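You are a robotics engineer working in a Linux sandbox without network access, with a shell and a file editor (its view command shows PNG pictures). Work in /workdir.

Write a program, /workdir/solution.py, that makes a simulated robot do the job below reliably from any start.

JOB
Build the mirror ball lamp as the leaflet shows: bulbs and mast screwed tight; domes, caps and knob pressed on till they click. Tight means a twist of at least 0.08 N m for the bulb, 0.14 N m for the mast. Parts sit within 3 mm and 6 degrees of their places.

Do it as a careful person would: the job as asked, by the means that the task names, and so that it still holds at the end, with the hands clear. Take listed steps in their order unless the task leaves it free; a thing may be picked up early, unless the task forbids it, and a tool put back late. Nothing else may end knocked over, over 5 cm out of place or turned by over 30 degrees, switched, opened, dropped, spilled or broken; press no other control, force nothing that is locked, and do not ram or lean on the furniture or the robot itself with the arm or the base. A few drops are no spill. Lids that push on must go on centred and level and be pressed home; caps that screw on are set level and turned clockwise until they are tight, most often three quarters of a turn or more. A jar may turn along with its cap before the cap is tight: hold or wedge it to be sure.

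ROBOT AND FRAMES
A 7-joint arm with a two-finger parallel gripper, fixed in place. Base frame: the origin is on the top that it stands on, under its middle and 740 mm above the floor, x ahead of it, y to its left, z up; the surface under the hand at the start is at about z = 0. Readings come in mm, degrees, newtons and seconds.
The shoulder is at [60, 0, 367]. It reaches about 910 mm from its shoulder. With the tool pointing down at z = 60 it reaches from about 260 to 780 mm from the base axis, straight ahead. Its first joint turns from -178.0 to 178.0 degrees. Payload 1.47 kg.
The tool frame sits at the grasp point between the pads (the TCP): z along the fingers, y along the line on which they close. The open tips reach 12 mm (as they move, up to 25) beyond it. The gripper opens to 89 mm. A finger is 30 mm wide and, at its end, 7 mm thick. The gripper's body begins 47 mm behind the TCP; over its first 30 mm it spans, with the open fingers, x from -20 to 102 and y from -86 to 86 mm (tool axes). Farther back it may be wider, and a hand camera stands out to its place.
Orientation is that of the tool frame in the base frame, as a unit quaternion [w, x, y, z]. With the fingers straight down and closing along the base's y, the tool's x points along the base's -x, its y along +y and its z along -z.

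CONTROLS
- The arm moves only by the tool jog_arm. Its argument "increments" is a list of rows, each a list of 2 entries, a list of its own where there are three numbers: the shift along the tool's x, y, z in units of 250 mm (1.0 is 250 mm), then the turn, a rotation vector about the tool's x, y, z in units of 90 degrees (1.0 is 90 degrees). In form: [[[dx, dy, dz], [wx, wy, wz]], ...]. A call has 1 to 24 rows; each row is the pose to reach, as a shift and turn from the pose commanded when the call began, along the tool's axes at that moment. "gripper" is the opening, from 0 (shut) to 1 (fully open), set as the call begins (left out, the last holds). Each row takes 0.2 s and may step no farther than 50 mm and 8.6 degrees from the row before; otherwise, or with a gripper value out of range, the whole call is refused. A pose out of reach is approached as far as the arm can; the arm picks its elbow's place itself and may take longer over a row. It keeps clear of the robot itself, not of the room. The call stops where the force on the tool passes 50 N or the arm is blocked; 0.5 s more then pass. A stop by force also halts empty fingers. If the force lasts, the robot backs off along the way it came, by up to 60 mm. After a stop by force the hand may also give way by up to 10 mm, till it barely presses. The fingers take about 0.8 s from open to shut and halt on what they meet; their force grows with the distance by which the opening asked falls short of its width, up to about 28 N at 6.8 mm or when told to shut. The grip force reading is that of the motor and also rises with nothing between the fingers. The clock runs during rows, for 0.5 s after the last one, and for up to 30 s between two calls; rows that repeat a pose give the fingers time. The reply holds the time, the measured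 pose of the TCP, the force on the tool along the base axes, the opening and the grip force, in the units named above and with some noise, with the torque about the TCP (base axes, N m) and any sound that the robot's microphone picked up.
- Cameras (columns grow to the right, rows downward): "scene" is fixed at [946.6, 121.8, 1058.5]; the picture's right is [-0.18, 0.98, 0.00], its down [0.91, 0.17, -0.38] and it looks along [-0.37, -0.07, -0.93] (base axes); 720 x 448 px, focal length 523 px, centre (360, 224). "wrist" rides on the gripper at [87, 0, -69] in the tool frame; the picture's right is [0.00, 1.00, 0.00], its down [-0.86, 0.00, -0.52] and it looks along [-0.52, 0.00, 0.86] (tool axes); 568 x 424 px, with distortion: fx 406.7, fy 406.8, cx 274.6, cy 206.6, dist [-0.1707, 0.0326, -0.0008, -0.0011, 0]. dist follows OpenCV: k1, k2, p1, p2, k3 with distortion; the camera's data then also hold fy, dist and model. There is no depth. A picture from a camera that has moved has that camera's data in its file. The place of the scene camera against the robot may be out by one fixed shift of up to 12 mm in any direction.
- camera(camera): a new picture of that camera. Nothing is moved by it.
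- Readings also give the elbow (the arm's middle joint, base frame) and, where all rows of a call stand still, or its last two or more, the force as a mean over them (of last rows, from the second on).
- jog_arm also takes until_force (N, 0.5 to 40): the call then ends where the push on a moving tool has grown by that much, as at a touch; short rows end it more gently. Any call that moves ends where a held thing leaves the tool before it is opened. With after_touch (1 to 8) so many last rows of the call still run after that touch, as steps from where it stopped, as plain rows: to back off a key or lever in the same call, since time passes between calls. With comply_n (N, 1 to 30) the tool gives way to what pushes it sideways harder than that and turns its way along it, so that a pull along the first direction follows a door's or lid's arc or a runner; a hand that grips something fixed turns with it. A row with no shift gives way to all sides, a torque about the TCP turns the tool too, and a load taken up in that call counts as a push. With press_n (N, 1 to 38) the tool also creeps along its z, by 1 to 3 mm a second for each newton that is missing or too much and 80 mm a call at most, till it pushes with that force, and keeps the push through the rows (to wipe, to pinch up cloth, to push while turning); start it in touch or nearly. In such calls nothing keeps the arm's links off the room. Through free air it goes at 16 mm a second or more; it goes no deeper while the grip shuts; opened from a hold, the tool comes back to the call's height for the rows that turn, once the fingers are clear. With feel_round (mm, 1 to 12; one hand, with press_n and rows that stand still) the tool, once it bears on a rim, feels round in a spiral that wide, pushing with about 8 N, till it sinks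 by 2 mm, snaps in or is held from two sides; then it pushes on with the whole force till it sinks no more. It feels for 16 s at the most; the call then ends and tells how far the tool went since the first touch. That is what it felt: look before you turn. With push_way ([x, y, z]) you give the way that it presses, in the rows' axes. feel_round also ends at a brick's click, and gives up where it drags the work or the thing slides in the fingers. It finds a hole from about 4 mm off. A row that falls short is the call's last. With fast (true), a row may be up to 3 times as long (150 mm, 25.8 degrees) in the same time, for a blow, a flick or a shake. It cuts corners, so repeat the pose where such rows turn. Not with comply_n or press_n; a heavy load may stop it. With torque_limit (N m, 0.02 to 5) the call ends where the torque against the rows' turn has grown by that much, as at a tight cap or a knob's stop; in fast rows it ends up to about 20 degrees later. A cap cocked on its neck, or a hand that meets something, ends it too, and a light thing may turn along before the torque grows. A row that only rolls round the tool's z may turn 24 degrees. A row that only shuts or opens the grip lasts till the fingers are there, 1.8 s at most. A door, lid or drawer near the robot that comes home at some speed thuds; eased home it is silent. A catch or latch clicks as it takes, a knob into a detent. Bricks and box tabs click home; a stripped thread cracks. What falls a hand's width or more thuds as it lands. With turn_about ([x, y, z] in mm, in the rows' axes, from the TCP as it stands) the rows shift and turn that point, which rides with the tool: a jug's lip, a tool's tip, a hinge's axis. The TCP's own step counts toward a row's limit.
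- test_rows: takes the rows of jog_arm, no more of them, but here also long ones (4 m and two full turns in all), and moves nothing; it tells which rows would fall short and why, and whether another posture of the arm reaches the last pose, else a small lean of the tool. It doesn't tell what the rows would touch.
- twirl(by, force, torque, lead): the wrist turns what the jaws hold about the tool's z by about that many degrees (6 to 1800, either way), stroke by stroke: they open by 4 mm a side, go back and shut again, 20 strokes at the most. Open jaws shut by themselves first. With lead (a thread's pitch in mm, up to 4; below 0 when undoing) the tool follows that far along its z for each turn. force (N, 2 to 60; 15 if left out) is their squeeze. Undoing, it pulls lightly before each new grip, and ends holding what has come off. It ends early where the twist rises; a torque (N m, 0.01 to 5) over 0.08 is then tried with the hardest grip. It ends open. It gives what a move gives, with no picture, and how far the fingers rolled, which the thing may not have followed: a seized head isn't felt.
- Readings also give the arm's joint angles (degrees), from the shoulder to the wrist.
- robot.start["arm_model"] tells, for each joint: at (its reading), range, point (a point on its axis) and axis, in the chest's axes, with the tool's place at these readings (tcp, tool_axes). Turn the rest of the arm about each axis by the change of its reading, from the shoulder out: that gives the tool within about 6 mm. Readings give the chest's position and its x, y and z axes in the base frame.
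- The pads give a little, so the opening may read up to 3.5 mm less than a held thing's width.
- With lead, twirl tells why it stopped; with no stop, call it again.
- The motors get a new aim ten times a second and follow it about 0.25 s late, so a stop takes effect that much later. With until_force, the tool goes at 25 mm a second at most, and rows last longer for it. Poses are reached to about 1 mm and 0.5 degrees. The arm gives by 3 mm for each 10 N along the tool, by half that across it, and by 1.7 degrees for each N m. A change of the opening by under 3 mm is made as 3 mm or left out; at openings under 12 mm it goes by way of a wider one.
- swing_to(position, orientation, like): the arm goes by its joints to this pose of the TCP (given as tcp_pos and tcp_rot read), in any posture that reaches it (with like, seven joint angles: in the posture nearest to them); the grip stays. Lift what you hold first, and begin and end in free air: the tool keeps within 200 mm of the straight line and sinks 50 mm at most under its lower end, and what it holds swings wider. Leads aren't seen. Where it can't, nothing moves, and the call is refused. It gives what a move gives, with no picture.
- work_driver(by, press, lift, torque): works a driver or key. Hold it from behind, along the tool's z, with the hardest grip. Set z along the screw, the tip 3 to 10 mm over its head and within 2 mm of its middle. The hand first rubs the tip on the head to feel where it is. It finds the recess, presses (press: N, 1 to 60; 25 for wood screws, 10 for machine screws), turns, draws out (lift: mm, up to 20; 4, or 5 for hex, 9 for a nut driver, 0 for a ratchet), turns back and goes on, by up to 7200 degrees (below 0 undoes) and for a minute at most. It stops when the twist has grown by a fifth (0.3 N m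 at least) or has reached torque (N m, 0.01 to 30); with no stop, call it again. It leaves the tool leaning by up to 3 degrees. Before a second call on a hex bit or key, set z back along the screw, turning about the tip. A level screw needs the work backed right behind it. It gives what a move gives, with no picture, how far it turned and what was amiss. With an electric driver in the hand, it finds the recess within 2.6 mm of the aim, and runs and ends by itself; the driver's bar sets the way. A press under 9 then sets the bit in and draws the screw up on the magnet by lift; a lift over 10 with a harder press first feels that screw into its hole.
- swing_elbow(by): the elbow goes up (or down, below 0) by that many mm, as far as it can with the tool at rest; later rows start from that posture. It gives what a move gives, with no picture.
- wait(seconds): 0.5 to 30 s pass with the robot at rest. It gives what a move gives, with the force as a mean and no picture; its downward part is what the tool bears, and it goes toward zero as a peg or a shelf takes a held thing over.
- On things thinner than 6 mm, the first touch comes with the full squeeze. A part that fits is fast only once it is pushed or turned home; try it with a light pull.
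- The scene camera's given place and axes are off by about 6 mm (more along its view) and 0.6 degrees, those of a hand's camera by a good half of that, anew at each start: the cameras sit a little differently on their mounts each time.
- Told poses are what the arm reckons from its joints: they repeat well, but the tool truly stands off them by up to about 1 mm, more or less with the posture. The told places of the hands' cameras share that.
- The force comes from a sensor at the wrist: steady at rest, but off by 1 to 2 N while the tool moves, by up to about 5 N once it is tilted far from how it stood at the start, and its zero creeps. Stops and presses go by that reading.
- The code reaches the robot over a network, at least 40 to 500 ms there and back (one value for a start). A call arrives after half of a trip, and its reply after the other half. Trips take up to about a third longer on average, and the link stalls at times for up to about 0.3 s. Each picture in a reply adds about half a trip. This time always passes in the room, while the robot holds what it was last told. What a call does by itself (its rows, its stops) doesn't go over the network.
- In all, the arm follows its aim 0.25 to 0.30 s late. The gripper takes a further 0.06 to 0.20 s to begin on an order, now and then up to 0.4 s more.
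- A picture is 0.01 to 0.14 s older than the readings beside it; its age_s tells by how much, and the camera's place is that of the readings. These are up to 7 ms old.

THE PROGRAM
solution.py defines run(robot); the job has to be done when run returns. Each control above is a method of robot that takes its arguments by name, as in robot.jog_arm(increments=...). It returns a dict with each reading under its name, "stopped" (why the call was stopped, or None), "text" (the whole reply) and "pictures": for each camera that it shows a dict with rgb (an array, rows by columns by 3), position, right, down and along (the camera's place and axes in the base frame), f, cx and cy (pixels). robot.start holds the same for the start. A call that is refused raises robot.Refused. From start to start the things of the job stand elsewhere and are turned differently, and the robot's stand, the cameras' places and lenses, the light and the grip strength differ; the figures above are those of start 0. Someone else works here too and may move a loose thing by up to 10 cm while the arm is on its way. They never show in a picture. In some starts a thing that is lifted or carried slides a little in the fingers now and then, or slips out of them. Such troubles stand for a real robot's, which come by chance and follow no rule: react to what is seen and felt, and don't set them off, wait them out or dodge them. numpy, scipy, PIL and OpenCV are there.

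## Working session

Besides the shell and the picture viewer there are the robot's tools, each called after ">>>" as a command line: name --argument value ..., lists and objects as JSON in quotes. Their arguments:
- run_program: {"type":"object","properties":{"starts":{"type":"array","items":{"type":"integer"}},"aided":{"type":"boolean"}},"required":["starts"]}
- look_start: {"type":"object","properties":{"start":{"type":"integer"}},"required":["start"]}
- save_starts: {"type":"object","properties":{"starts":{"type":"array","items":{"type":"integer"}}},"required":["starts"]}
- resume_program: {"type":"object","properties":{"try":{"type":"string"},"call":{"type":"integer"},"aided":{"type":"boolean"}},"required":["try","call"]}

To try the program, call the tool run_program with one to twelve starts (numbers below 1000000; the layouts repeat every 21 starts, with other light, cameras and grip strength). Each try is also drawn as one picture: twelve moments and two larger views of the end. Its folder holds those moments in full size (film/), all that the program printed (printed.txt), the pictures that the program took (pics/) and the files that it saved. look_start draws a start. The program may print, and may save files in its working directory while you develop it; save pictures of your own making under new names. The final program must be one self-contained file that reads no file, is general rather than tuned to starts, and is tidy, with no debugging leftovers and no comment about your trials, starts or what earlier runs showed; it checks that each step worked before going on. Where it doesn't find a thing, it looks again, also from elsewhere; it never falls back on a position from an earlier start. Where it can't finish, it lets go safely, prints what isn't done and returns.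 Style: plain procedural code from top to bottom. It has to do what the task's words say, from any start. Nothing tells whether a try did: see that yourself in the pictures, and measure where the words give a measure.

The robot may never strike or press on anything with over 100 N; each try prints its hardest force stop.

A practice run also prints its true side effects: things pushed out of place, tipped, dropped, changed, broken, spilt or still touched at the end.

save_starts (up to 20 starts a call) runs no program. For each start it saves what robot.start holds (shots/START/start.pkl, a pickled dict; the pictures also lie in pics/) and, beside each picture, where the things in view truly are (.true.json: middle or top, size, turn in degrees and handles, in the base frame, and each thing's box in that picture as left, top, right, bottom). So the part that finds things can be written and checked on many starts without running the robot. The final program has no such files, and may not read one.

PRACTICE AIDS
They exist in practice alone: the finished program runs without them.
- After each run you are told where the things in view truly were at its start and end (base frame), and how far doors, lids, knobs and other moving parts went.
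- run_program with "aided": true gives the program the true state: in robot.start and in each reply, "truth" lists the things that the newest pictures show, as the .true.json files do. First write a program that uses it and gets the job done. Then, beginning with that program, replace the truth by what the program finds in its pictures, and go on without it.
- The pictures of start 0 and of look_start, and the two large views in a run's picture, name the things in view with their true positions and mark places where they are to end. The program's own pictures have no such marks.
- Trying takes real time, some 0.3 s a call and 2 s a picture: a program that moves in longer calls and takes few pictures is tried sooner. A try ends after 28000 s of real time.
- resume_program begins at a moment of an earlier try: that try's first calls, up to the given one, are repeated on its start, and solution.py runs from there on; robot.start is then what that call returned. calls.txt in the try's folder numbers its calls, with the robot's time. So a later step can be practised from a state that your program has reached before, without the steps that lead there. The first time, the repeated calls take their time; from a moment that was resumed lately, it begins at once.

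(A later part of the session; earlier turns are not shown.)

```bash
cd /workdir; cat src/ib_raking.py src/j_building.py
```

```text
# ---------------------------------------------------------------- making parts easier to take

EASY = 12.0  # A part whose best grasp costs more than this is first moved to a better place.
# How far from the base's axis the fingers get round a part with ease, and where they no longer do at all.
WITHIN_REACH, OUT_OF_REACH = 850.0, 925.0


def loose(kind=None):
    return [thing for thing in state["things"]
            if thing["kind"] in PARTS and thing["seat"] is None and kind in (None, thing["kind"])]


def distance_out(thing):
    return np.linalg.norm(middle_of(thing["kind"], thing["pose"])[:2])


def cheapest(plans):
    """The first plan that is plainly good, or else the best of them all."""
    best = NO_PLAN
    for plan in plans:
        best = min(best, plan, key=lambda candidate: candidate["cost"])
        if best["cost"] < 8:
            break
    return best


def righted_places(thing):
    """Places at which a part stands; for one that is upside down, places close above which it is let go on its side."""
    return places_on_table(thing, 90) if thing["pose"][2, 2] > -0.7 else shifted(places_on_table(thing, 0), UP * 5)


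def rearrange(robot, things, limit, easy=EASY):
    """Moves one of these parts to a free spot, turning it toward upright if it can. Tells whether there was a way."""
    plan = cheapest(plan_grasp(thing, righted_places(thing), LIFT, grip) for thing in things
                    if "mouth" in PARTS[thing["kind"]] for grip in grip_zones(thing))
    if plan["cost"] > easy:
        plan = min(plan, cheapest(plan_pinch(thing) for thing in things), key=lambda candidate: candidate["cost"])
    dbg('rearrange', plan_text(plan), 'places' in plan or DBG.get('pinch'))  # DBG
    if plan["cost"] >= limit:
        return False
    take(robot, plan)
    put_down(robot, plan["places"]) if "places" in plan else put_aside(robot)
    return True


def take_rake(robot, mast):
    """Takes the mast by its nut, with its rod pointing ahead of the fingers."""
    grips, slants, costs = grips_of("mast", MAST_NUT)
    ahead = np.isin(np.abs(slants), (130, 140, 150))
    for _ in range(3):
        if mast["pose"] is None:
            find_part(robot, mast)
        plans = rate_grasps(mast, grips[ahead], grip_width("mast", MAST_NUT))
        totals = costs[ahead] + [plan["cost"] for plan in plans]
        dbg('rake', plan_text(plans[totals.argmin()]), totals.min())  # DBG
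        if np.isfinite(totals.min()):
            return take(robot, plans[totals.argmin()])
        plan = plan_pinch(mast)
        if plan is NO_PLAN:
            break
        take(robot, plan)
        places = places_on_table(mast, resting_rises("mast", False)[0])
        put_down(robot, places[angle_between(places[:, :3, 2], places[:, :3, 3]) < 100])
    raise Trouble("there is no way to take the mast as a rake")


def sweeps(thing):
    """Poses of the mast with its rod low behind a part, and for each the way in which it sweeps the part nearer."""
    middle = middle_of(thing["kind"], thing["pose"]) * [1, 1, 0]
    body = place_balls(thing["pose"][None], part_balls(thing["kind"]))[0]
    places, ways = [], []
    for side, yaw, dip in itertools.product((-1, 1), range(12, 80, 6), (10, 18, 26)):
        along = turn(UP, side * yaw) @ unit(middle)
        way, axis = side * np.cross(UP, along), unit(along - UP * np.tan(np.radians(dip)))
        tip = middle + along * (24 - dip / 3) + UP * 5 - way * (((middle - body[:, :3]) @ way + body[:, 3]).max() + 12)
        places.append(pose(tip - axis * length_of("mast"), axes_from(axis)))
        ways.append(way)
    return spun(places, 10), np.repeat(ways, 36, axis=0)


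def plan_sweep(thing):
    """The best stroke of the held mast: its first pose, its shift, where the part ends, and the posture above it."""
    places, ways = sweeps(thing)
    tools, middle = places @ inverse(state["in_hand"]), middle_of(thing["kind"], thing["pose"])
    joints, costs = rate(tools, state["width"], state["width"], obstacles(), LIFT)
    usable = np.flatnonzero(np.isfinite(costs))
    if not len(usable):
        raise Trouble(f"the {thing['kind']} lies too far off")
    tools, ways, lengths = tools[usable], ways[usable], np.zeros(len(usable))
    for length in range(20, 200, 20):
        moved = np.concatenate([place_balls(shifted(tools, ways * length), loaded_hand()),
                                place_balls(shifted(np.tile(thing["pose"], (len(ways), 1, 1)), ways * length),
                                            part_balls(thing["kind"]))], axis=1)
        before = np.linalg.norm((middle + ways * (length - 40))[:, :2], axis=1)
        lengths[(lengths == length - 20) & (before > WITHIN_REACH - 30) & over_table(middle + ways * length, 10)
                & (clearance(moved, obstacles([thing]), table=False) > 4)] = length
    ends = middle + ways * (lengths[:, None] - 12)
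    totals = costs[usable] + np.maximum(np.linalg.norm(ends[:, :2], axis=1), WITHIN_REACH - 30) / 4 + lengths / 40
    best = totals.argmin()
    dbg('sweep', len(usable), 'cost', costs[usable][best], 'yaw', angle_between(ways[best], middle * [1, 1, 0]) - 90, 'length', lengths[best], 'from', distance_out(thing), 'to', np.linalg.norm(ends[best, :2]), 'tilt', angle_between(tools[best, :3, 2], -UP), 'roll', tools[best, 2, 1], joints[usable[best], 0])  # DBG
    return places[usable[best]], ways[best] * lengths[best], ends[best], joints[usable[best], 1]


def rake_in(robot, thing):
    """Sweeps a part that lies out of reach nearer with the rod of the mast."""
    take_rake(robot, loose("mast")[0])
    for _ in range(4):
        place, shift, end, above = plan_sweep(thing)
        travel(robot, above)
        DBG['tag'] = 'rake'  # DBG
        refit_held(take_view(robot))
        target = aim(place)
        try:
            move(robot, shifted(target, UP * 35), step=10)
            move(robot, target, step=5, until_force=8)
            move(robot, shifted(target, shift), step=8, until_force=8)
        finally:
            lose(thing)
            thing["near"] = end
            jog(robot, shifted(state["tool"], LIFT - unit(shift) * 8), step=10)
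        find_part(robot, thing)
        if distance_out(thing) < WITHIN_REACH:
            break
    put_aside(robot)


def clear_round(robot, thing):
    """Moves one of the loose parts that crowd this one out of the way. Tells whether there was a way."""
    body = place_balls(thing["pose"][None], part_balls(thing["kind"]))
    return rearrange(robot, [other for other in loose() if other["pose"] is not None and other is not thing
                             and not other["racked"] and clearance(body, [other], table=False)[0] < 45], np.inf)


# ---------------------------------------------------------------- setting parts on the lamp

SCREWED = ("bulb", "mast")
MAST_TWIST = 0.26  # N m, well over what counts as tight.


def fetch(robot, kind, spot):
    """Takes a part of this kind in a grip that serves to set it on the lamp."""
    for moves in range(5):
        if all(thing["pose"] is None for thing in loose(kind)):
            find_part(robot, loose(kind)[0])
        things = [thing for thing in loose(kind) if thing["pose"] is not None]
        reachable = [thing for thing in things if distance_out(thing) < OUT_OF_REACH]
        for thing in reachable:
            if not thing["ends_known"]:
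                tell_ends(robot, thing)
        plan = cheapest(plan_grasp(thing, *places_on_lamp(kind, spot)) for thing in reachable if not toppled_ball(thing))
        dbg('=====', kind, plan_text(plan), distance_out(things[0]))  # DBG
        easy = EASY + 6 * moves
        if plan["cost"] < easy or not rearrange(robot, reachable, plan["cost"] - 2, easy):
            if plan is not NO_PLAN:
                return take(robot, plan)
            if distance_out(things[0]) > WITHIN_REACH and kind != "mast" and loose("mast"):
                rake_in(robot, things[0])
            elif not clear_round(robot, things[0]):
                break
    lose(things[0])
    raise Trouble(f"there is no way to take the {kind}")


def foot_height():
    return apply(inverse(state["lamp"]["pose"]), state["held"]["pose"][:3, 3])[2]


def press(robot, force, **options):
    """Pushes straight down with this force."""
    way = (-UP @ state["tool"][:3, :3]).tolist()
    return note(robot.jog_arm(increments=[[[0, 0, 0], [0, 0, 0]]] * 8, press_n=force, push_way=way, **options))


def holds_fast(robot, unloaded):
    """Tries the held part with a light pull. Tells whether the lamp holds it."""
    ease(robot, unloaded, 1)
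    height = foot_height()
    for _ in range(10):
        if foot_height() > height + 3 or (state["force"] - unloaded)[2] < -3:
            break
        jog(robot, shifted(state["tool"], UP * 0.8), hold=1)
    fast = (state["force"] - unloaded)[2] < -3
    dbg('pull', foot_height() - height, state["force"] - unloaded, 'fast', fast)  # DBG
    ease(robot, unloaded)
    return fast


def lower(robot, unloaded):
    """Lowers the held part onto its place, feeling for the way where it meets a rim. Tells whether it went on.

    A bulb is in its socket as soon as it is low enough, unless it was dragged aside and so tilted in the fingers.
    """
    bulb, start = state["held"]["kind"] == "bulb", state["tool"]
    meets, low, end = PARTS[state["held"]["kind"]]["way"]
    bottom, enough, felt = low - 6 * (low < end + 10), low + min(meets - low, 12) / 2, False
    for _ in range(8):
        height = foot_height()
        stopped = jog(robot, shifted(state["tool"], UP * (bottom - height)), step=2 if meets < low + 30 else 4,
                      until_force=6)["stopped"]
        ease(robot, unloaded, 2 * bool(stopped))
        dbg('down', foot(), state["force"] - unloaded)  # DBG
        if not stopped or foot_height() < (enough if bulb else low + 2):
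            break
        if foot_height() > height - 1:
            if felt:
                break
            if foot_height() < low + 7 and holds_fast(robot, unloaded):
                return True
            felt = press(robot, 8, feel_round=4)
            ease(robot, unloaded, 2)
            dbg('felt', foot(), state["force"] - unloaded)  # DBG
    return foot_height() < enough and not (bulb and np.linalg.norm((state["tool"] - start)[:2, 3]) > 3)


def click(robot, unloaded):
    """Presses the held part on, harder and harder, till a light pull shows that it is fast."""
    for force in (15, 24, 33):
        press(robot, force)
        dbg('press', force, foot(), state["force"] - unloaded)  # DBG
        if holds_fast(robot, unloaded):
            return True
    return False


def leave_on_lamp(robot, spot, height):
    """Lets the held part go, and notes it as sitting at this height."""
    thing = state["held"]
    let_go(robot)
    thing["seat"] = pose([*spot, height])
    set_lamp(state["lamp"]["pose"])


def hover(robot, spot):
    """Brings the held part close over its place, with the lamp and the part's seat in the fingers freshly measured."""
    kind, looked = state["held"]["kind"], False
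    for _ in range(5):
        carry(robot, *places_on_lamp(kind, spot))
        DBG['tag'] = 'hover ' + kind  # DBG
        view = take_view(robot)
        seen = refit_lamp(view)
        if seen is False or seen is None and not looked:
            find_lamp(robot)
            looked = True
        elif refit_held(view) < 6:
            return settle(robot, aim(state["lamp"]["pose"] @ pose([*spot, PARTS[kind]["way"][0] + 7])))
    raise Trouble(f"the {kind} can't be brought over its place")


def set_on(robot, spot):
    """Carries the held part to the lamp, sets it on its place and lets it go."""
    kind = state["held"]["kind"]
    meets, low, end = PARTS[kind]["way"]
    for _ in range(3):
        hover(robot, spot)
        unloaded = rest(robot)[0]
        if lower(robot, unloaded) and (not PARTS[kind].get("clicks") or click(robot, unloaded)):
            break
        lifted = shifted(state["tool"], UP * (meets + 30 - foot_height()))
        if jog(robot, lifted, step=2 if meets < low + 30 else 4, until_force=6)["stopped"] and holds_fast(robot, unloaded):
            break
    else:
        raise Trouble(f"the {kind} does not go on")
    leave_on_lamp(robot, spot, low if kind in SCREWED else end)


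def press_again(robot, thing):
    """Takes a part that sits on its place and presses it till it is fast."""
    plan = plan_grasp(thing, spun(thing["pose"]), LIFT)
    if plan is NO_PLAN:
        raise Trouble(f"there is no way to press the {thing['kind']} on")
    fast = click(robot, grasp(robot, plan)[0])
    leave_on_lamp(robot, thing["seat"][:2, 3], thing["seat"][2, 3])
    if not fast:
        raise Trouble(f"the {thing['kind']} does not click")


def twirl_from_above(robot, thing, height, **options):
    """Takes a loosely set part from above, with the finger tips at this height of it, and screws it in."""
    width = 2 * radius_of(thing["kind"], height + 3)
    grasps = spun(pose([0, 0, height + tip_depth(width)], turn([0, 1, 0], 180)))
    joints, costs = rate(thing["pose"] @ grasps, width, width + 14, obstacles([thing]), UP * 40)
    if not np.isfinite(costs.min()):
        raise Trouble(f"there is no way to turn the {thing['kind']}")
    best = (costs + np.abs(joints[:, 2] - state["joints"]).max(axis=1) / 400).argmin()
    set_opening(robot, width + 14)
    approach(robot, thing, joints[best, 2])
    try:
        reach_in(robot, thing["pose"] @ grasps[best])
        top = state["tool"][2, 3]  # DBG
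        reply = note(robot.twirl(**options))
        dbg('twirled', top - state["tool"][2, 3])  # DBG
    finally:
        draw_back(robot)
    thing["seat"][2, 3] = PARTS[thing["kind"]]["way"][2]
    set_lamp(state["lamp"]["pose"])
    return reply


def screw_bulb(robot, bulb):
    reply = twirl_from_above(robot, bulb, 28.5, by=1800, force=15, torque=0.2, lead=3)
    if "torque asked for" not in str(reply["stopped"]):
        raise Trouble("the bulb did not become tight")


def tighten_nut(robot, mast):
    """One stroke on the mast's nut, in small steps that feel the twist. Tells whether it became tight."""
    plan = plan_grasp(mast, spun(mast["pose"]), LIFT, MAST_NUT)
    dbg('nut', plan_text(plan))  # DBG
    if plan is NO_PLAN:
        raise Trouble("there is no way to take the mast's nut")
    force, torque = grasp(robot, plan)
    twist, axis = 0.0, mast["pose"][:3, 3]
    for _ in range(14):
        ahead = pose(axis, turn(UP, -8)) @ pose(-axis) @ state["tool"]
        if twist > MAST_TWIST or clearance(place_balls(ahead[None], hand_balls(plan["width"] + 11)), obstacles())[0] < 2:
            break
        row = [[0, 0, 0], (-UP @ state["tool"][:3, :3] * 3 / 90).tolist()]
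        note(robot.jog_arm(increments=[row] * 3, turn_about=apply(inverse(state["tool"]), axis).tolist()))
        twist = (state["torque"] - torque + np.cross((state["tool"][:3, 3] - axis) / 1000, state["force"] - force))[2]
        dbg('twist', twist, state["force"] - force)  # DBG
    leave_on_lamp(robot, STUD, mast["seat"][2, 3])
    return twist > MAST_TWIST


def screw_mast(robot, mast):
    """Runs the mast down by its rod, then tightens it by its nut."""
    twirl_from_above(robot, mast, 135, by=1440, force=15, lead=1)
    if not any(tighten_nut(robot, mast) for _ in range(3)):
        raise Trouble("the mast did not become tight")


def recover(robot, thing, spot):
    """Looks for a part that was lost: first on its place, if it was lost near there."""
    kind = thing["kind"]
    if np.linalg.norm((thing["near"] - apply(state["lamp"]["pose"], [*spot, 0]))[:2]) < 40 and not seated(kind, spot):
        for height in PARTS[kind]["way"][2:0:-1][:1 + (kind in SCREWED)]:
            if seen_seated(robot, kind, pose([*spot, height])):
                thing["seat"] = pose([*spot, height])
                return set_lamp(state["lamp"]["pose"])
    find_part(robot, thing)


def do_step(robot, kind, spot):
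    """One step of the leaflet. After a trouble it frees the hand, looks again and goes on from where things are."""
    state["shunned"] = []
    dbg_checkpoint(f'before {state.get("done", 0)} {kind}')  # DBG
    for _ in range(20):
        try:
            if thing := state["held"]:
                put_aside(robot)
                lose(thing)
            for thing in loose(kind):
                if thing["pose"] is None and thing["near"] is not None:
                    recover(robot, thing, spot)
            if not seated(kind, spot):
                fetch(robot, kind, spot)
                set_on(robot, spot)
            elif PARTS[kind].get("clicks"):
                press_again(robot, seated(kind, spot))
            if kind in SCREWED:
                (screw_bulb if kind == "bulb" else screw_mast)(robot, seated(kind, spot))
            check_seated(robot, seated(kind, spot))
            return True
        except (Trouble, robot.Refused) as trouble:
            print(f"{kind}: {trouble}")
            dbg('TROUBLE', trouble)  # DBG
            dbg_checkpoint('trouble')  # DBG
    return False


def stand_clear(robot):
    """Sets down what is still in the hand, straight below if there is no other way, and takes the hand away."""
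    try:
        if state["held"]:
            put_aside(robot)
    except (Trouble, robot.Refused) as trouble:
        print(trouble)
    try:
        if state["held"]:
            jog(robot, shifted(state["tool"], -UP * state["tool"][2, 3]), step=5, until_force=5)
            let_go(robot)
        if state["lamp"]["pose"] is not None:
            look_at(robot, apply(state["lamp"]["pose"], UP * 100), 400)
    except (Trouble, robot.Refused) as trouble:
        print(trouble)


def run(robot):
    robot = Counting(robot)  # DBG
    begin(robot) if not dbg_restore(robot) else note(robot.start)  # DBG:    begin(robot)
    done = state.get("done", 0)  # DBG:    done = 0
    try:
        explore(robot) if 'CKPT' not in globals() else None  # DBG:        explore(robot)
        while done < len(STEPS) and do_step(robot, *STEPS[done]):
            done += 1
            state["done"] = done  # DBG
    except (Trouble, robot.Refused) as trouble:
        print(trouble)
    dbg_checkpoint('end')  # DBG
    stand_clear(robot)
    print("Not done: " + ", ".join(kind for kind, _ in STEPS[done:]) if STEPS[done:] else "The lamp is built.")
```

```bash
cd /workdir; cat src/f_motion.py src/c_room.py; cat vw.py vw2.py seg.py stress.py
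```

```text
# ---------------------------------------------------------------- moving

FULL_OPENING = 89.0
JOINT_WEIGHTS = np.array([1, 1, 0.7, 0.8, 0.5, 0.5, 0.25])  # How much each joint's turn moves the hand.


def lose(thing):
    """Notes that the thing is no longer where it was, and where to look for it first."""
    thing.update(near=apply(thing["pose"], bounds_of(thing["kind"])[0]), pose=None, seat=None, racked=False)


def note(reply):
    """Keeps the readings of a reply. They also tell when a held part is gone."""
    w, x, y, z = reply["tcp_rot"]
    state.update(tool=pose(reply["tcp_pos"], Rotation.from_quat([x, y, z, w]).as_matrix()),
                 joints=np.array(reply["joint angles"], float), width=min(reply["width"], FULL_OPENING),
                 force=np.array(reply["ft_force"], float), torque=np.array(reply["ft_torque"], float))
    dbg_reply(reply)  # DBG
    thing = state["held"]
    if thing:
        thing["pose"] = state["tool"] @ state["in_hand"]
        if state["width"] < 1.2 or "left the tool" in str(reply["stopped"]):
            state["held"] = None
            lose(thing)
            raise Trouble(f"the {thing['kind']} slipped out of the fingers")
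    return reply


def rows_to(target, step):
    """Rows for jog_arm that lead straight to this pose."""
    move = inverse(state["tool"]) @ target
    shift, twist = move[:3, 3], turn_vector(move[:3, :3])
    count = int(max(np.linalg.norm(shift) / step, np.linalg.norm(twist) / 8)) + 1
    return [[(share * shift / 250).tolist(), (share * twist / 90).tolist()] for share in np.arange(1, count + 1) / count]


def jog(robot, target, step=30.0, hold=0, **options):
    """A straight move of the tool. hold: so many more rows stand still at the end."""
    state["swung"] = False
    for _ in range(8):
        rows = rows_to(target, step)
        reply = note(robot.jog_arm(increments=(rows + rows[-1:] * hold)[:24], **options))
        if len(rows) <= 24 or reply["stopped"]:
            break
    return reply


def move(robot, target, step=30.0, **options):
    """A straight move that is not meant to meet anything."""
    stopped = jog(robot, target, step, **options)["stopped"]
    if stopped:
        raise Trouble(f"a move was stopped: {stopped}")


def set_opening(robot, width):
    return note(robot.jog_arm(increments=[[[0, 0, 0], [0, 0, 0]]], gripper=float(np.clip(width / FULL_OPENING, 0, 1))))


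def settle(robot, target, within=0.3):
    """Moves warily to the pose, and again as long as the tool reads off it sideways."""
    for _ in range(4):
        move(robot, target, step=5, until_force=8)
        if np.linalg.norm((state["tool"] - target)[:2, 3]) < within:
            break


def rest(robot):
    """The force and the torque that the sensor reads while the tool stands still."""
    note(robot.wait(seconds=0.5))
    return state["force"], state["torque"]


def ease(robot, unloaded, push=0.0):
    """Gives way to the forces on the tool till it only pushes down by so much (below 0: pulls up)."""
    for _ in range(6):
        excess = state["force"] - unloaded - UP * push
        if np.abs(excess).max() < 1.8:
            break
        jog(robot, shifted(state["tool"], np.clip(excess * [0.13, 0.13, 0.3], -5, 5)), hold=1)


def swing(robot, joints, halvings=3):
    """Goes by the joints to this posture. A way that the robot refuses is halved.

    Only out of a posture that no swing has led to, a short piece is gone straight instead.
    """
    target = tool_poses(joints[None])[0]
    x, y, z, w = Rotation.from_matrix(target[:3, :3]).as_quat().tolist()
    try:
        reply = robot.swing_to(position=target[:3, 3].tolist(), orientation=[w, x, y, z], like=joints.tolist())
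        if reply["stopped"]:  # A sudden stop leaves the arm swaying.
            dbg_reply(reply)  # DBG
            reply = dict(robot.wait(seconds=1.5), stopped=reply["stopped"])
        state["swung"] = True
        note(reply)
    except robot.Refused as refusal:
        dbg('swing refused', halvings, state["joints"], joints, refusal)  # DBG
        if halvings:
            swing(robot, (state["joints"] + joints) / 2, halvings - 1)
            return swing(robot, joints, halvings - 1)
        if state["swung"]:
            raise Trouble(f"the arm can't swing there: {refusal}") from refusal
        reply = jog(robot, target)
    if reply["stopped"]:
        raise Trouble(f"the arm was stopped on its way: {reply['stopped']}")


def leg_is_free(start, end, gaps, caution):
    """Whether the arm passes clear of everything as it goes by the joints from one posture to another.

    The room that is asked for grows from what the two ends have, by caution mm for each degree of the way.
    """
    sweep = np.abs(end - start) @ JOINT_WEIGHTS
    shares = np.linspace(0, 1, int(sweep / 3) + 4)
    first, last = np.minimum(gaps, 8 + 17 * caution) - 3
    needed = np.minimum(45, np.minimum(first + caution * sweep * shares, last + caution * sweep * (1 - shares)))
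    return (posture_clearance(start + shares[:, None] * (end - start)) >= needed).all()


def route(start, end, caution):
    """Postures that lead clear of everything to the end posture, over higher ones where need be; else None."""
    ends = np.array([start, end])
    if leg_is_free(start, end, posture_clearance(ends), caution):
        return [end]
    tools = tool_poses(ends)
    lifted = [shifted(tools, UP * height - tools[:, :3, 2] * back)
              for height, back in ((50, 0), (120, 0), (220, 0), (340, 0), (0, 70), (70, 70))]
    nodes, reached = solve_joints(np.vstack(lifted), np.tile(ends, (len(lifted), 1)), settle=0)
    hubs = [(q[0], -5, 0, 110, 0, 75, q[6]) for q in ends] + [(q[0], -10, 0, 85, 0, 70, q[6]) for q in ends]
    raised = [q - (0, shoulder, 0, elbow, 0, 0, 0) for q in ends
              for shoulder, elbow in ((15, 0), (35, 0), (0, 25), (20, 25), (40, 45))]
    raised += [ends.mean(axis=0) - (0, shoulder, 0, 0, 0, 0, 0) for shoulder in (6, 12, 20)]
    nodes = np.vstack([nodes[reached], hubs, np.clip(raised, *state["joint_range"].T + [[5], [-5]])])
    nodes = np.vstack([ends, nodes[posture_clearance(nodes) > 20]])
    gaps, spots = posture_clearance(nodes), tool_poses(nodes)[:, :3, 3]
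    costs = 40 + np.abs(nodes[:, None] - nodes) @ JOINT_WEIGHTS + np.linalg.norm(spots[:, None] - spots, axis=2) / 2
    checked = set()
    while True:
        distances, before = dijkstra(costs, indices=0, return_predecessors=True)
        if not np.isfinite(distances[1]):
            return None
        way = [1]
        while way[0]:
            way.insert(0, before[way[0]])
        legs = [leg for leg in zip(way, way[1:]) if leg not in checked]
        if not legs:
            return list(nodes[way[1:]])
        for i, j in legs:
            checked.add((i, j))
            if not leg_is_free(nodes[i], nodes[j], gaps[[i, j]], caution):
                costs[i, j] = np.inf


def follow(robot, joints):
    """Goes by the joints to this posture, in pieces so short that the tool stays near a straight line."""
    start = state["joints"]
    tools = tool_poses(start + np.linspace(0, 1, 9)[:, None] * (joints - start))[:, :3, 3]
    bulge = np.linalg.norm(tools - np.linspace(tools[0], tools[-1], 9), axis=1).max()
    sink = min(tools[0, 2], tools[-1, 2]) - tools[:, 2].min()
    pieces = int(np.sqrt(max(bulge / 130, sink / 30))) + 1
    for share in np.arange(1, pieces + 1) / pieces:
        swing(robot, start + share * (joints - start))


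def travel(robot, joints):
    """Takes the arm through free air to this posture."""
    way = route(state["joints"], joints, 1.0) or route(state["joints"], joints, 0.25)
    try:
        if not way:
            raise Trouble("there is no free way for the arm")
        for goal in way:
            follow(robot, goal)
        if np.abs(state["tool"] - tool_poses(joints[None])[0])[:3, 3].max() > 15:
            raise Trouble("the arm did not get there")
    except Trouble:
        state["shunned"].append(joints)
        raise


# ---------------------------------------------------------------- the room: how far things are from the robot

FAR = 80.0  # Distances beyond this are not told apart.
LAMP_POSTS = [(spot, radius, top) for spot in SOCKETS.values() for radius, top in ((11, SOCKET_TOP), (22, 48))]
LAMP_POSTS += [(HOLDER, 8, 55), (SHAFT, 3, 55), (STUD, 3, 60), (STUD, 16, 48)]


def outside(beyond):
    """The distance to a solid, from how far a point lies beyond each of its faces."""
    return np.linalg.norm(np.maximum(beyond, 0), axis=-1) + np.minimum(beyond.max(axis=-1), 0)


def to_box(points, middle, half):
    return outside(np.abs(points - middle) - half)


def to_post(points, spot, radius, top):
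    return outside(np.column_stack([np.linalg.norm(points[:, :2] - spot, axis=1) - radius, points[:, 2] - top]))


def distance_to(kind, points):
    """From points in a thing's own frame to its surface; below 0 inside."""
    if kind == "lamp":
        return np.min([to_box(points, (0, 0, 0), (*PLATE_HALF, PLATE_TOP))] + [to_post(points, *post) for post in LAMP_POSTS], 0)
    if kind == "rack":
        return to_box(points, (RACK_MIDDLE, 0, 0), (*RACK_HALF, RACK_TOP))
    if kind == "leaflet":
        face = points @ unit([0, -LEAFLET_TOP, LEAFLET_BACK])
        return np.maximum(to_box(points, (0, 100, 0), (LEAFLET_HALF_WIDTH, 100, LEAFLET_TOP)), face) - 3
    corners = np.array([(0, 0)] + PARTS[kind]["outline"] + [(0, length_of(kind))], float)
    spots, sides = np.column_stack([np.hypot(points[:, 0], points[:, 1]), points[:, 2]]), np.diff(corners, axis=0)
    offsets = spots[:, None] - corners[:-1]
    along = np.clip((offsets * sides).sum(axis=2) / (sides ** 2).sum(axis=1), 0, 1)
    distance = np.linalg.norm(offsets - along[..., None] * sides, axis=2).min(axis=1)
    return np.where(spots[:, 0] < radius_of(kind, spots[:, 1]), -distance, distance)


def bounds_of(kind):
    """A ball round the thing, in its own frame."""
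    if kind in PARTS:
        return np.array([0, 0, length_of(kind) / 2]), np.hypot(length_of(kind) / 2, radius_of(kind))
    return {"lamp": ([0, 0, 20], 150), "rack": ([RACK_MIDDLE, 0, 0], 146), "leaflet": ([0, 100, 130], 270)}[kind]


def part_balls(kind):
    """Balls along a part's axis that fill it, in its own frame."""
    heights = np.linspace(0.5, length_of(kind) - 0.5, int(length_of(kind) / 9) + 2)
    radii = radius_of(kind, heights)
    if kind == "ball":
        return np.array([(0, 0, 38, 39), (0, 0, 82, 12)], float)
    inset = np.minimum(0.6 * radii, length_of(kind) / 2)
    return np.column_stack([0 * heights, 0 * heights, np.clip(heights, inset, length_of(kind) - inset), radii])


def obstacles(skip=()):
    return [thing for thing in state["things"] if thing["pose"] is not None and thing is not state["held"]
            and not any(thing is other for other in skip)]


def clearance(balls, things, table=True):
    """For each row of balls the least gap to these things and the table."""
    centres, radii = balls[..., :3].reshape(-1, 3), balls[..., 3].ravel()
    gaps = np.minimum(centres[:, 2] - radii, FAR) if table else np.full(len(radii), FAR)
    for thing in things:
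        middle, size = bounds_of(thing["kind"])
        near = np.linalg.norm(centres - apply(thing["pose"], middle), axis=1) - size - radii < gaps
        local = apply(inverse(thing["pose"]), centres[near])
        gaps[near] = np.minimum(gaps[near], distance_to(thing["kind"], local) - radii[near])
    return gaps.reshape(balls.shape[:-1]).min(axis=-1)


def stand_clearance(balls):
    """The same for the robot's own stand and column."""
    centres = balls[..., :3].reshape(-1, 3)
    distance = np.min([to_box(centres, (*STAND_MIDDLE, 80), (*STAND_HALF, 21)), to_post(centres, (0, 0), 102, 70),
                       to_post(centres, (0, 0), 85, 450), to_post(centres, STAND_POLE, 30, 2000)], axis=0)
    return (distance.reshape(balls.shape[:-1]) - balls[..., 3]).min(axis=-1)


def loaded_hand():
    """Balls that fill the hand and what it holds, in the tool frame."""
    balls = hand_balls(state["width"])
    if state["held"]:
        balls = np.vstack([balls, place_balls(state["in_hand"][None], part_balls(state["held"]["kind"]))[0]])
    return balls


def arm_clearance(joints, things):
    """How free the arm is of these things and the table. It keeps farther off its own column and the pole."""
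    balls = arm_balls(joints)
    pole = np.linalg.norm(balls[..., :2] - STAND_POLE, axis=2) - balls[..., 3]
    forearm = balls[:, state["link_balls"][:, 0] > 4]
    return np.min([clearance(balls, things), pole.min(axis=1) - 62, stand_clearance(forearm) - 32], axis=0)


def posture_clearance(joints):
    """How free the whole robot stands at these joint angles. Until the leaflet is found, it may be anywhere."""
    hand = place_balls(tool_poses(joints), loaded_hand())
    pole = np.linalg.norm(hand[..., :2] - STAND_POLE, axis=2) - hand[..., 3]
    gaps = np.min([clearance(hand, obstacles()), stand_clearance(hand), pole.min(axis=1) - 65,
                   arm_clearance(joints, obstacles())], axis=0)
    if state["leaflet"]["pose"] is None:
        balls = np.concatenate([hand, arm_balls(joints)], axis=1)
        gaps = np.minimum(gaps, (balls[..., 2] - balls[..., 3]).min(axis=1) - LEAFLET_TOP)
    return gaps


"""view saved views: vw.py run [tag-substring ...] -> tmp/o.png"""
import sys,pickle,numpy as np,cv2,glob
import sol as S
from mont import mont
def entries(run):
    p=f'/workdir/runs/{run}/views.pkl'; out=[]
    with open(p,'rb') as f:
        while True:
            try: out.append(pickle.load(f))
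            except EOFError: return out
def view_of(e):
    S.state.update(e['state']); pic=dict(e['pic'],rgb=cv2.imdecode(e['png'],1))
    return S.make_view(pic,'wrist',S.place_balls(S.state['tool'][None],S.loaded_hand())[0])
if __name__=='__main__':
    E=entries(sys.argv[1]); ims=[]
    for e in E:
        if any(t in e['tag'] or t==str(e['n']) for t in sys.argv[2:]):
            im=cv2.imdecode(e['png'],1)[:,:,::-1].copy(); cv2.putText(im,f"{e['n']} {e['tag']}",(5,20),0,.6,(0,255,255),2); ims.append(im)
    cv2.imwrite('tmp/o.png',mont(ims,min(3,len(ims))))
    print(len(ims))
"""vw2.py run:n run:n ... -> tmp/o.png (small)"""
import sys,cv2
from vw import entries
from mont import mont
ims=[]; C={}
for a in sys.argv[1:]:
    run,n=a.split(':'); 
    if run not in C: C={run:entries(run)}
    e=min(C[run],key=lambda e:abs(e['n']-int(n)))
    im=cv2.imdecode(e['png'],1)[:,:,::-1].copy(); cv2.putText(im,f"{run[9:]}:{e['n']} {e['tag']}",(5,20),0,.7,(0,255,255),2); ims.append(cv2.resize(im,None,fx=.75,fy=.75,interpolation=cv2.INTER_AREA))
cv2.imwrite('tmp/o.png',mont(ims,min(3,len(ims))))
import sys,re
run,a,n=sys.argv[1],int(sys.argv[2]),int(sys.argv[3]); pat=sys.argv[4] if len(sys.argv)>4 else '.'
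k=0
for l in open(f'runs/{run}/dbg.txt'):
    if int(l.split('|')[0])>=a and not re.search(r'checkpoint|swing refused| carry | lamp \[',l) and re.search(pat,l):
        print(re.sub(r'\|\d+','',l.rstrip(),count=1).replace('np.float64','')[:150]); k+=1
        if k>=n: break
import random
real_travel = travel
DROP = dict(armed=False)
def travel(robot, joints):
    thing = state['held']
    if thing and DROP['armed']:
        DROP['armed'] = False
        way = route(state['joints'], joints, 1.0) or route(state['joints'], joints, 0.25)
        if way:
            share = DROP['rng'].uniform(0, 1.5)
            if share > 1 and len(way) > 1:
                follow(robot, way[0]); way = way[1:]; share -= 1
            follow(robot, state['joints'] + min(share, 1) * (way[0] - state['joints']))
            dbg('DROP', thing['kind'], thing['pose'][:3, 3], 'tilt', angle_between(thing['pose'][:3, 2], UP))
            state['held'] = None
            lose(thing)
            ahead = unit((tool_poses(joints[None])[0] - state['tool'])[:3, 3] * [1, 1, 0]) * 25
            jog(robot, shifted(state['tool'], ahead), step=49, gripper=min(1, (state['width'] + 8) / 89))
            note(robot.wait(seconds=1.5))
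            raise Trouble(f"the {thing['kind']} was dropped")
    real_travel(robot, joints)
def run(robot):
    robot = Counting(robot)
    begin(robot) if not dbg_restore(robot) else note(robot.start)
    DROP['rng'] = random.Random(int(abs(robot.start['tcp_pos'][0] * 10 + robot.start['pictures']['scene']['rgb'].sum() % 1000)) if 'CKPT' not in globals() else 1)
    explore(robot) if 'CKPT' not in globals() else None
    failed = []
    for i in range(state.get('done', 0), len(STEPS)):
        state['done'] = i
        DROP['armed'] = DROP['rng'].random() < (0.3 if STEPS[i][0] in ('reflector', 'bulb') or 'dome' in STEPS[i][0] else 0.8)
        if not do_step(robot, *STEPS[i]):
            failed.append(STEPS[i][0]); dbg('TROUBLE FAILED', STEPS[i][0])
            if STEPS[i][0] == 'mast': break
    dbg_checkpoint('end')
    stand_clear(robot)
    print('failed', failed)
```

```bash
cd /workdir; cat src/z_dbg.py; cat ed.py; cat rep.py
```

```text
import pickle, time, os, base64
DBG = dict(log=[], t0=time.time(), clock=0, verbose=False, n=0, tag='', out=None)
def dbg(*a):
    line = f"{DBG['n']}|{DBG['clock']:.0f} " + ' '.join(str(np.round(x, 2 if np.abs(x).max() < 1.001 else 1).tolist() if isinstance(x, (np.ndarray, float, np.floating)) else x) for x in a).replace(', ', ',')
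    if DBG['out'] is None: print(line, flush=True)
    else: DBG['out'].write(line + '\n'); DBG['out'].flush()
def dbg_reply(reply):
    DBG['clock'] = reply['clock']
    extra = {k: (v.split(';')[0].replace('the force on the tool changed by as much as was asked', 'touch').replace('stopped in ', '') if k == 'stopped' else v) for k, v in reply.items() if k not in ('text', 'clock', 'tcp_pos', 'tcp_rot', 'ft_force', 'ft_torque', 'width', 'grasp_force', 'joint angles', 'elbow', "joints allow a turn about the tool's z of", 'chest position', 'chest axes', 'truth', 'pictures', 'arm_model', 'mean force', 'stops so far') and v is not None and not k.startswith('stopped in')}
    if extra or DBG['verbose']:
        dbg('   .', 'z', reply['tcp_pos'][2], 'F', reply['ft_force'], 'T', reply['ft_torque'], 'w', reply['width'], extra or '')
def dbg_picture(picture):
    if DBG['out'] is None: return
    e = dict(pic={k: v for k, v in picture.items() if k != 'rgb'}, png=cv2.imencode('.png', picture['rgb'])[1], tool=state['tool'], width=state['width'], joints=state['joints'], tag=DBG['tag'], n=DBG['n'], state=dbg_state(), truth=DBG.get('truth'))
    with open('views.pkl', 'ab') as f: pickle.dump(e, f)
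def dbg_state():
    return dict(state)
def dbg_checkpoint(name):
    if DBG['out'] is None: return
    dbg('checkpoint', name)
    pickle.dump((DBG['n'], dbg_state()), open(f"ckpt_{DBG['n']}.pkl", 'wb'))
class Counting:
    def __init__(self, robot):
        self.robot, self.start, self.Refused = robot, robot.start, robot.Refused
        DBG['out'] = open('dbg.txt', 'w')
    def __getattr__(self, name):
        def call(**k):
            DBG['n'] += 1
            r = getattr(self.robot, name)(**k)
            if 'truth' in r: DBG['truth'] = r['truth']
            DBG['text'] = r.get('text')
            return r
        return call
def dbg_restore(robot):
    if 'CKPT' not in globals(): return False
    DBG['n'], saved = pickle.loads(base64.b64decode(CKPT))
    state.update(saved)
    if 'empty_view' not in state:
        state['empty_view'] = dict(lens=np.array([[406.7, 0, 274.6], [0, 406.8, 206.6], [0, 0, 1]]), dist=[-0.17, 0.03, 0, 0, 0], hidden=np.pad(np.zeros((250, 508), bool), ((30, 144), (30, 30)), constant_values=1))
    for t in state['things']: t.setdefault('match', 0.7); t.setdefault('ends_known', not ('dome' in t['kind'] and t['pose'] is not None and abs(t['pose'][2, 2]) < .03))
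    state.setdefault('swung', False)
    if 'STOP' in globals(): del STEPS[STOP:]
    return True
def dbg_truth(spot, within=30):
    to_lamp = inverse(state['lamp']['pose'])
    dbg('truth', [(t['name'], np.round(apply(to_lamp, t['centre']), 1).tolist(), t['tilt'], t['foot_top_z']) for t in DBG.get('truth', []) if np.hypot(*apply(to_lamp, t['centre'])[:2] - spot) < within and t['name'] not in ('lamp base', 'reflector')])
def foot():
    return apply(inverse(state['lamp']['pose']), (state['tool'] @ state['in_hand'])[:3, 3])
def thing_of(kind, i=0):
    return [t for t in state['things'] if t['kind'] == kind and t['seat'] is None][i]
def plan_text(plan):
    if 'thing' not in plan: return 'NONE'
    g = plan['grip']; tool = plan['thing']['pose'] @ plan['grasp']
    slant = np.degrees(np.arctan2(-g[0, 2], -g[2, 2]))
    return 'c%.1f/sl%.0f/tilt%.0f/o%.0f' % (plan['cost'], slant, angle_between(tool[:3, 2], -UP), plan['opening'] - plan['width'])
def dbg_error(kind, frame):
    name = {'knob': 'speed knob', 'top cap': 'tip cap', 'ball': 'mirror ball'}.get(kind, kind)
    extra = length_of(kind) / 2
    c = [(np.array(t['centre']) - apply(frame, UP * extra), t['tilt']) for t in DBG.get('truth', []) if t['name'] == name]
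    if not c: return '-'
    d, tilt = min(c, key=lambda a: np.linalg.norm(a[0]))
    return f"{np.round(d, 1).tolist()} tilt {tilt}/{angle_between(frame[:3, 2], UP):.0f}"
def sub(path, old, new, count=1):
    path='/workdir/src/'+path+'.py' if '/' not in path else path
    s=open(path).read()
    assert s.count(old)>=1, (path, old)
    open(path,'w').write(s.replace(old,new,count))
def between(path, a, b, new):
    path='/workdir/src/'+path+'.py' if '/' not in path else path
    s=open(path).read(); i=s.index(a); j=s.index(b,i+1) if b else len(s)
    open(path,'w').write(s[:i]+new+s[j:])
"""rep.py RUN: short report of each start's dbg.txt"""
import sys,glob,re
for d in sorted(glob.glob(f'/workdir/runs/{sys.argv[1]}_start*')):
    try: L=open(d+'/dbg.txt').read().splitlines()
    except OSError: print(d,'no dbg'); continue
    print('##',d.split('/')[-1],L[-1][:40])
    for l in L:
        if re.search(r'TROUBLE|DROP| sweep |thud|crack|refused [012]|force passed|blocked|leant|leans',l): print('  ',l[:150])
    a=[re.findall(r'assign (.*) \[(.*)\]',l)[0] for l in L if ' assign ' in l][:12]
    print('   det',' '.join(k[:4]+':'+(v.split(',')[3 if k in('bulb','reflector') and v.count(',')>2 else 0]) for k,v in a), 'felt',sum(' felt ' in l for l in L))
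    p=open(d+'/printed.txt').read().strip().splitlines()
    print('   printed:',[x[:70] for x in p if not any(x.split(': ')[-1] in l for l in L if 'TROUBLE' in l)][-6:])
```

```bash
cd /workdir; python3 seg.py 037_start10 700 40; echo; python3 seg.py 037_start4 2320 25
```

```text
700 pull 4.0 [-2.4,0.8,-1.2] fast False
702    . z 75.8 F [9.2,4.5,9.6] T [-0.06,-0.24,0.06] w 20.9 {'the tool went since the first touch': [-3.0,0.7,-0.2]}
708 felt [-2.8,-70.0,45.9] [4.1,-0.2,2.6]
709    . z 76.0 F [0.0,1.4,2.1] T [-0.15,-0.03,0.05] w 20.9 {'stopped': 'row 3: touch'}
709 down [-2.7,-70.0,45.9] [0.3,0.1,0.6]
710 press 15 [-2.4,-69.9,45.6] [-2.0,4.9,12.1]
717 pull 3.0 [0.2,0.1,-0.6] fast False
718    . z 74.7 F [-3.2,8.9,21.8] T [0.11,0.07,0.14] w 20.9 {'heard': 'snap'}
718 press 24 [-2.3,-69.8,44.6] [-2.9,7.6,20.3]
723 pull 0.0 [2.7,-4.7,-4.7] fast True
730 seated knob [0.07,0.0,0.12] [0.94,1.0,1.0] err -
730 ===== fuse cap c5.4/sl40/tilt40/o18 858.4
734 refit fuse cap [0.17,0.27,0.01] turn 0.09 score 0.92 of 0.75 err [1.1,-0.1,0.7] tilt 0/0
741 grip fuse cap 23.5 expected 24.0 F [1.1,1.0,0.0]
744 DROP fuse cap [498.2,-416.7,212.9] tilt 20.3
745    . z 242.6 F [-0.1,1.4,0.2] T [-0.16,0.0,0.08] w 31.7 {'heard': 'thud'}
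746 TROUBLE the fuse cap was dropped
750 assign fuse cap [0.12]
756 assign fuse cap []
777 assign fuse cap [0.44]
777 ===== fuse cap c4.4/sl-0/tilt0/o18 595.9
781 refit fuse cap [-4.8,-0.4,-0.0] turn 0.0 score 0.27 of 0.44 err [11.1,-2.6,-1.3] tilt 90/0
781 TROUBLE the fuse cap is not where it was
785 assign fuse cap []
791 assign fuse cap []
819 assign fuse cap [0.51]
819 ===== fuse cap c4.5/sl-0/tilt0/o18 595.7
822 refit fuse cap [-4.6,-0.7,0.0] turn 0.01 score 0.24 of 0.51 err [11.3,-2.2,-1.3] tilt 90/0
822 TROUBLE the fuse cap is not where it was
826 assign fuse cap [0.22]
832 assign fuse cap []
857 assign fuse cap [0.52]
857 ===== fuse cap c4.6/sl-0/tilt0/o18 595.5
860 refit fuse cap [6.4,-0.4,0.0] turn 0.01 score 0.28 of 0.52 err [0.5,-2.7,-1.3] tilt 90/0
862    . z 41.9 F [0.4,1.5,1.9] T [-0.19,0.04,-0.02] w 41.5 {'stopped': 'row 7: touch'}
863 TROUBLE the fingers met something on their way to the part
867 assign fuse cap [0.27]
872 refit fuse cap [-0.5,-4.3,0.0] turn 162.0 score 0.13 of 0.27 err [13.0,15.5,-0.0] tilt 90/90
872 TROUBLE the fuse cap is not where it was
876 assign fuse cap []

2321 refit top cap [0.91,-0.67,-0.0] turn 0.0 score 0.04 of 0.75 err -
2321 TROUBLE the top cap is not where it was
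2325 assign top cap [0.95]
2325 ===== top cap NONE 499.7
2325 rearrange c7.7/sl-20/tilt20/o14 (0,5,14,(16.0),0.0)
2328 refit top cap [-0.31,0.48,-0.01] turn 0.0 score 0.28 of 0.75 err -
2328 TROUBLE the top cap is not where it was
2332 assign top cap [0.76]
2332 ===== top cap NONE 499.5
2332 rearrange c7.9/sl-20/tilt20/o14 (0,5,14,(16.0),0.0)
2335 refit top cap [-0.45,0.66,-0.01] turn 0.0 score 0.29 of 0.75 err -
2335 TROUBLE the top cap is not where it was
2339 assign top cap [0.72]
2339 ===== top cap NONE 499.5
2339 rearrange c8.0/sl-20/tilt20/o14 (0,5,14,(16.0),0.0)
2342 refit top cap [-0.42,0.78,-0.01] turn 0.0 score 0.29 of 0.72 err -
2342 TROUBLE the top cap is not where it was
2346 assign top cap [0.78]
2346 ===== top cap NONE 499.5
2346 rearrange c8.0/sl-20/tilt20/o14 (0,5,14,(16.0),0.0)
2349 refit top cap [-0.39,0.64,-0.01] turn 0.0 score 0.29 of 0.75 err -
2349 TROUBLE the top cap is not where it was
2353 assign top cap [0.76]
2353 ===== top cap NONE 499.4
2353 rearrange c8.0/sl-20/tilt20/o14 (0,5,14,(16.0),0.0)
```

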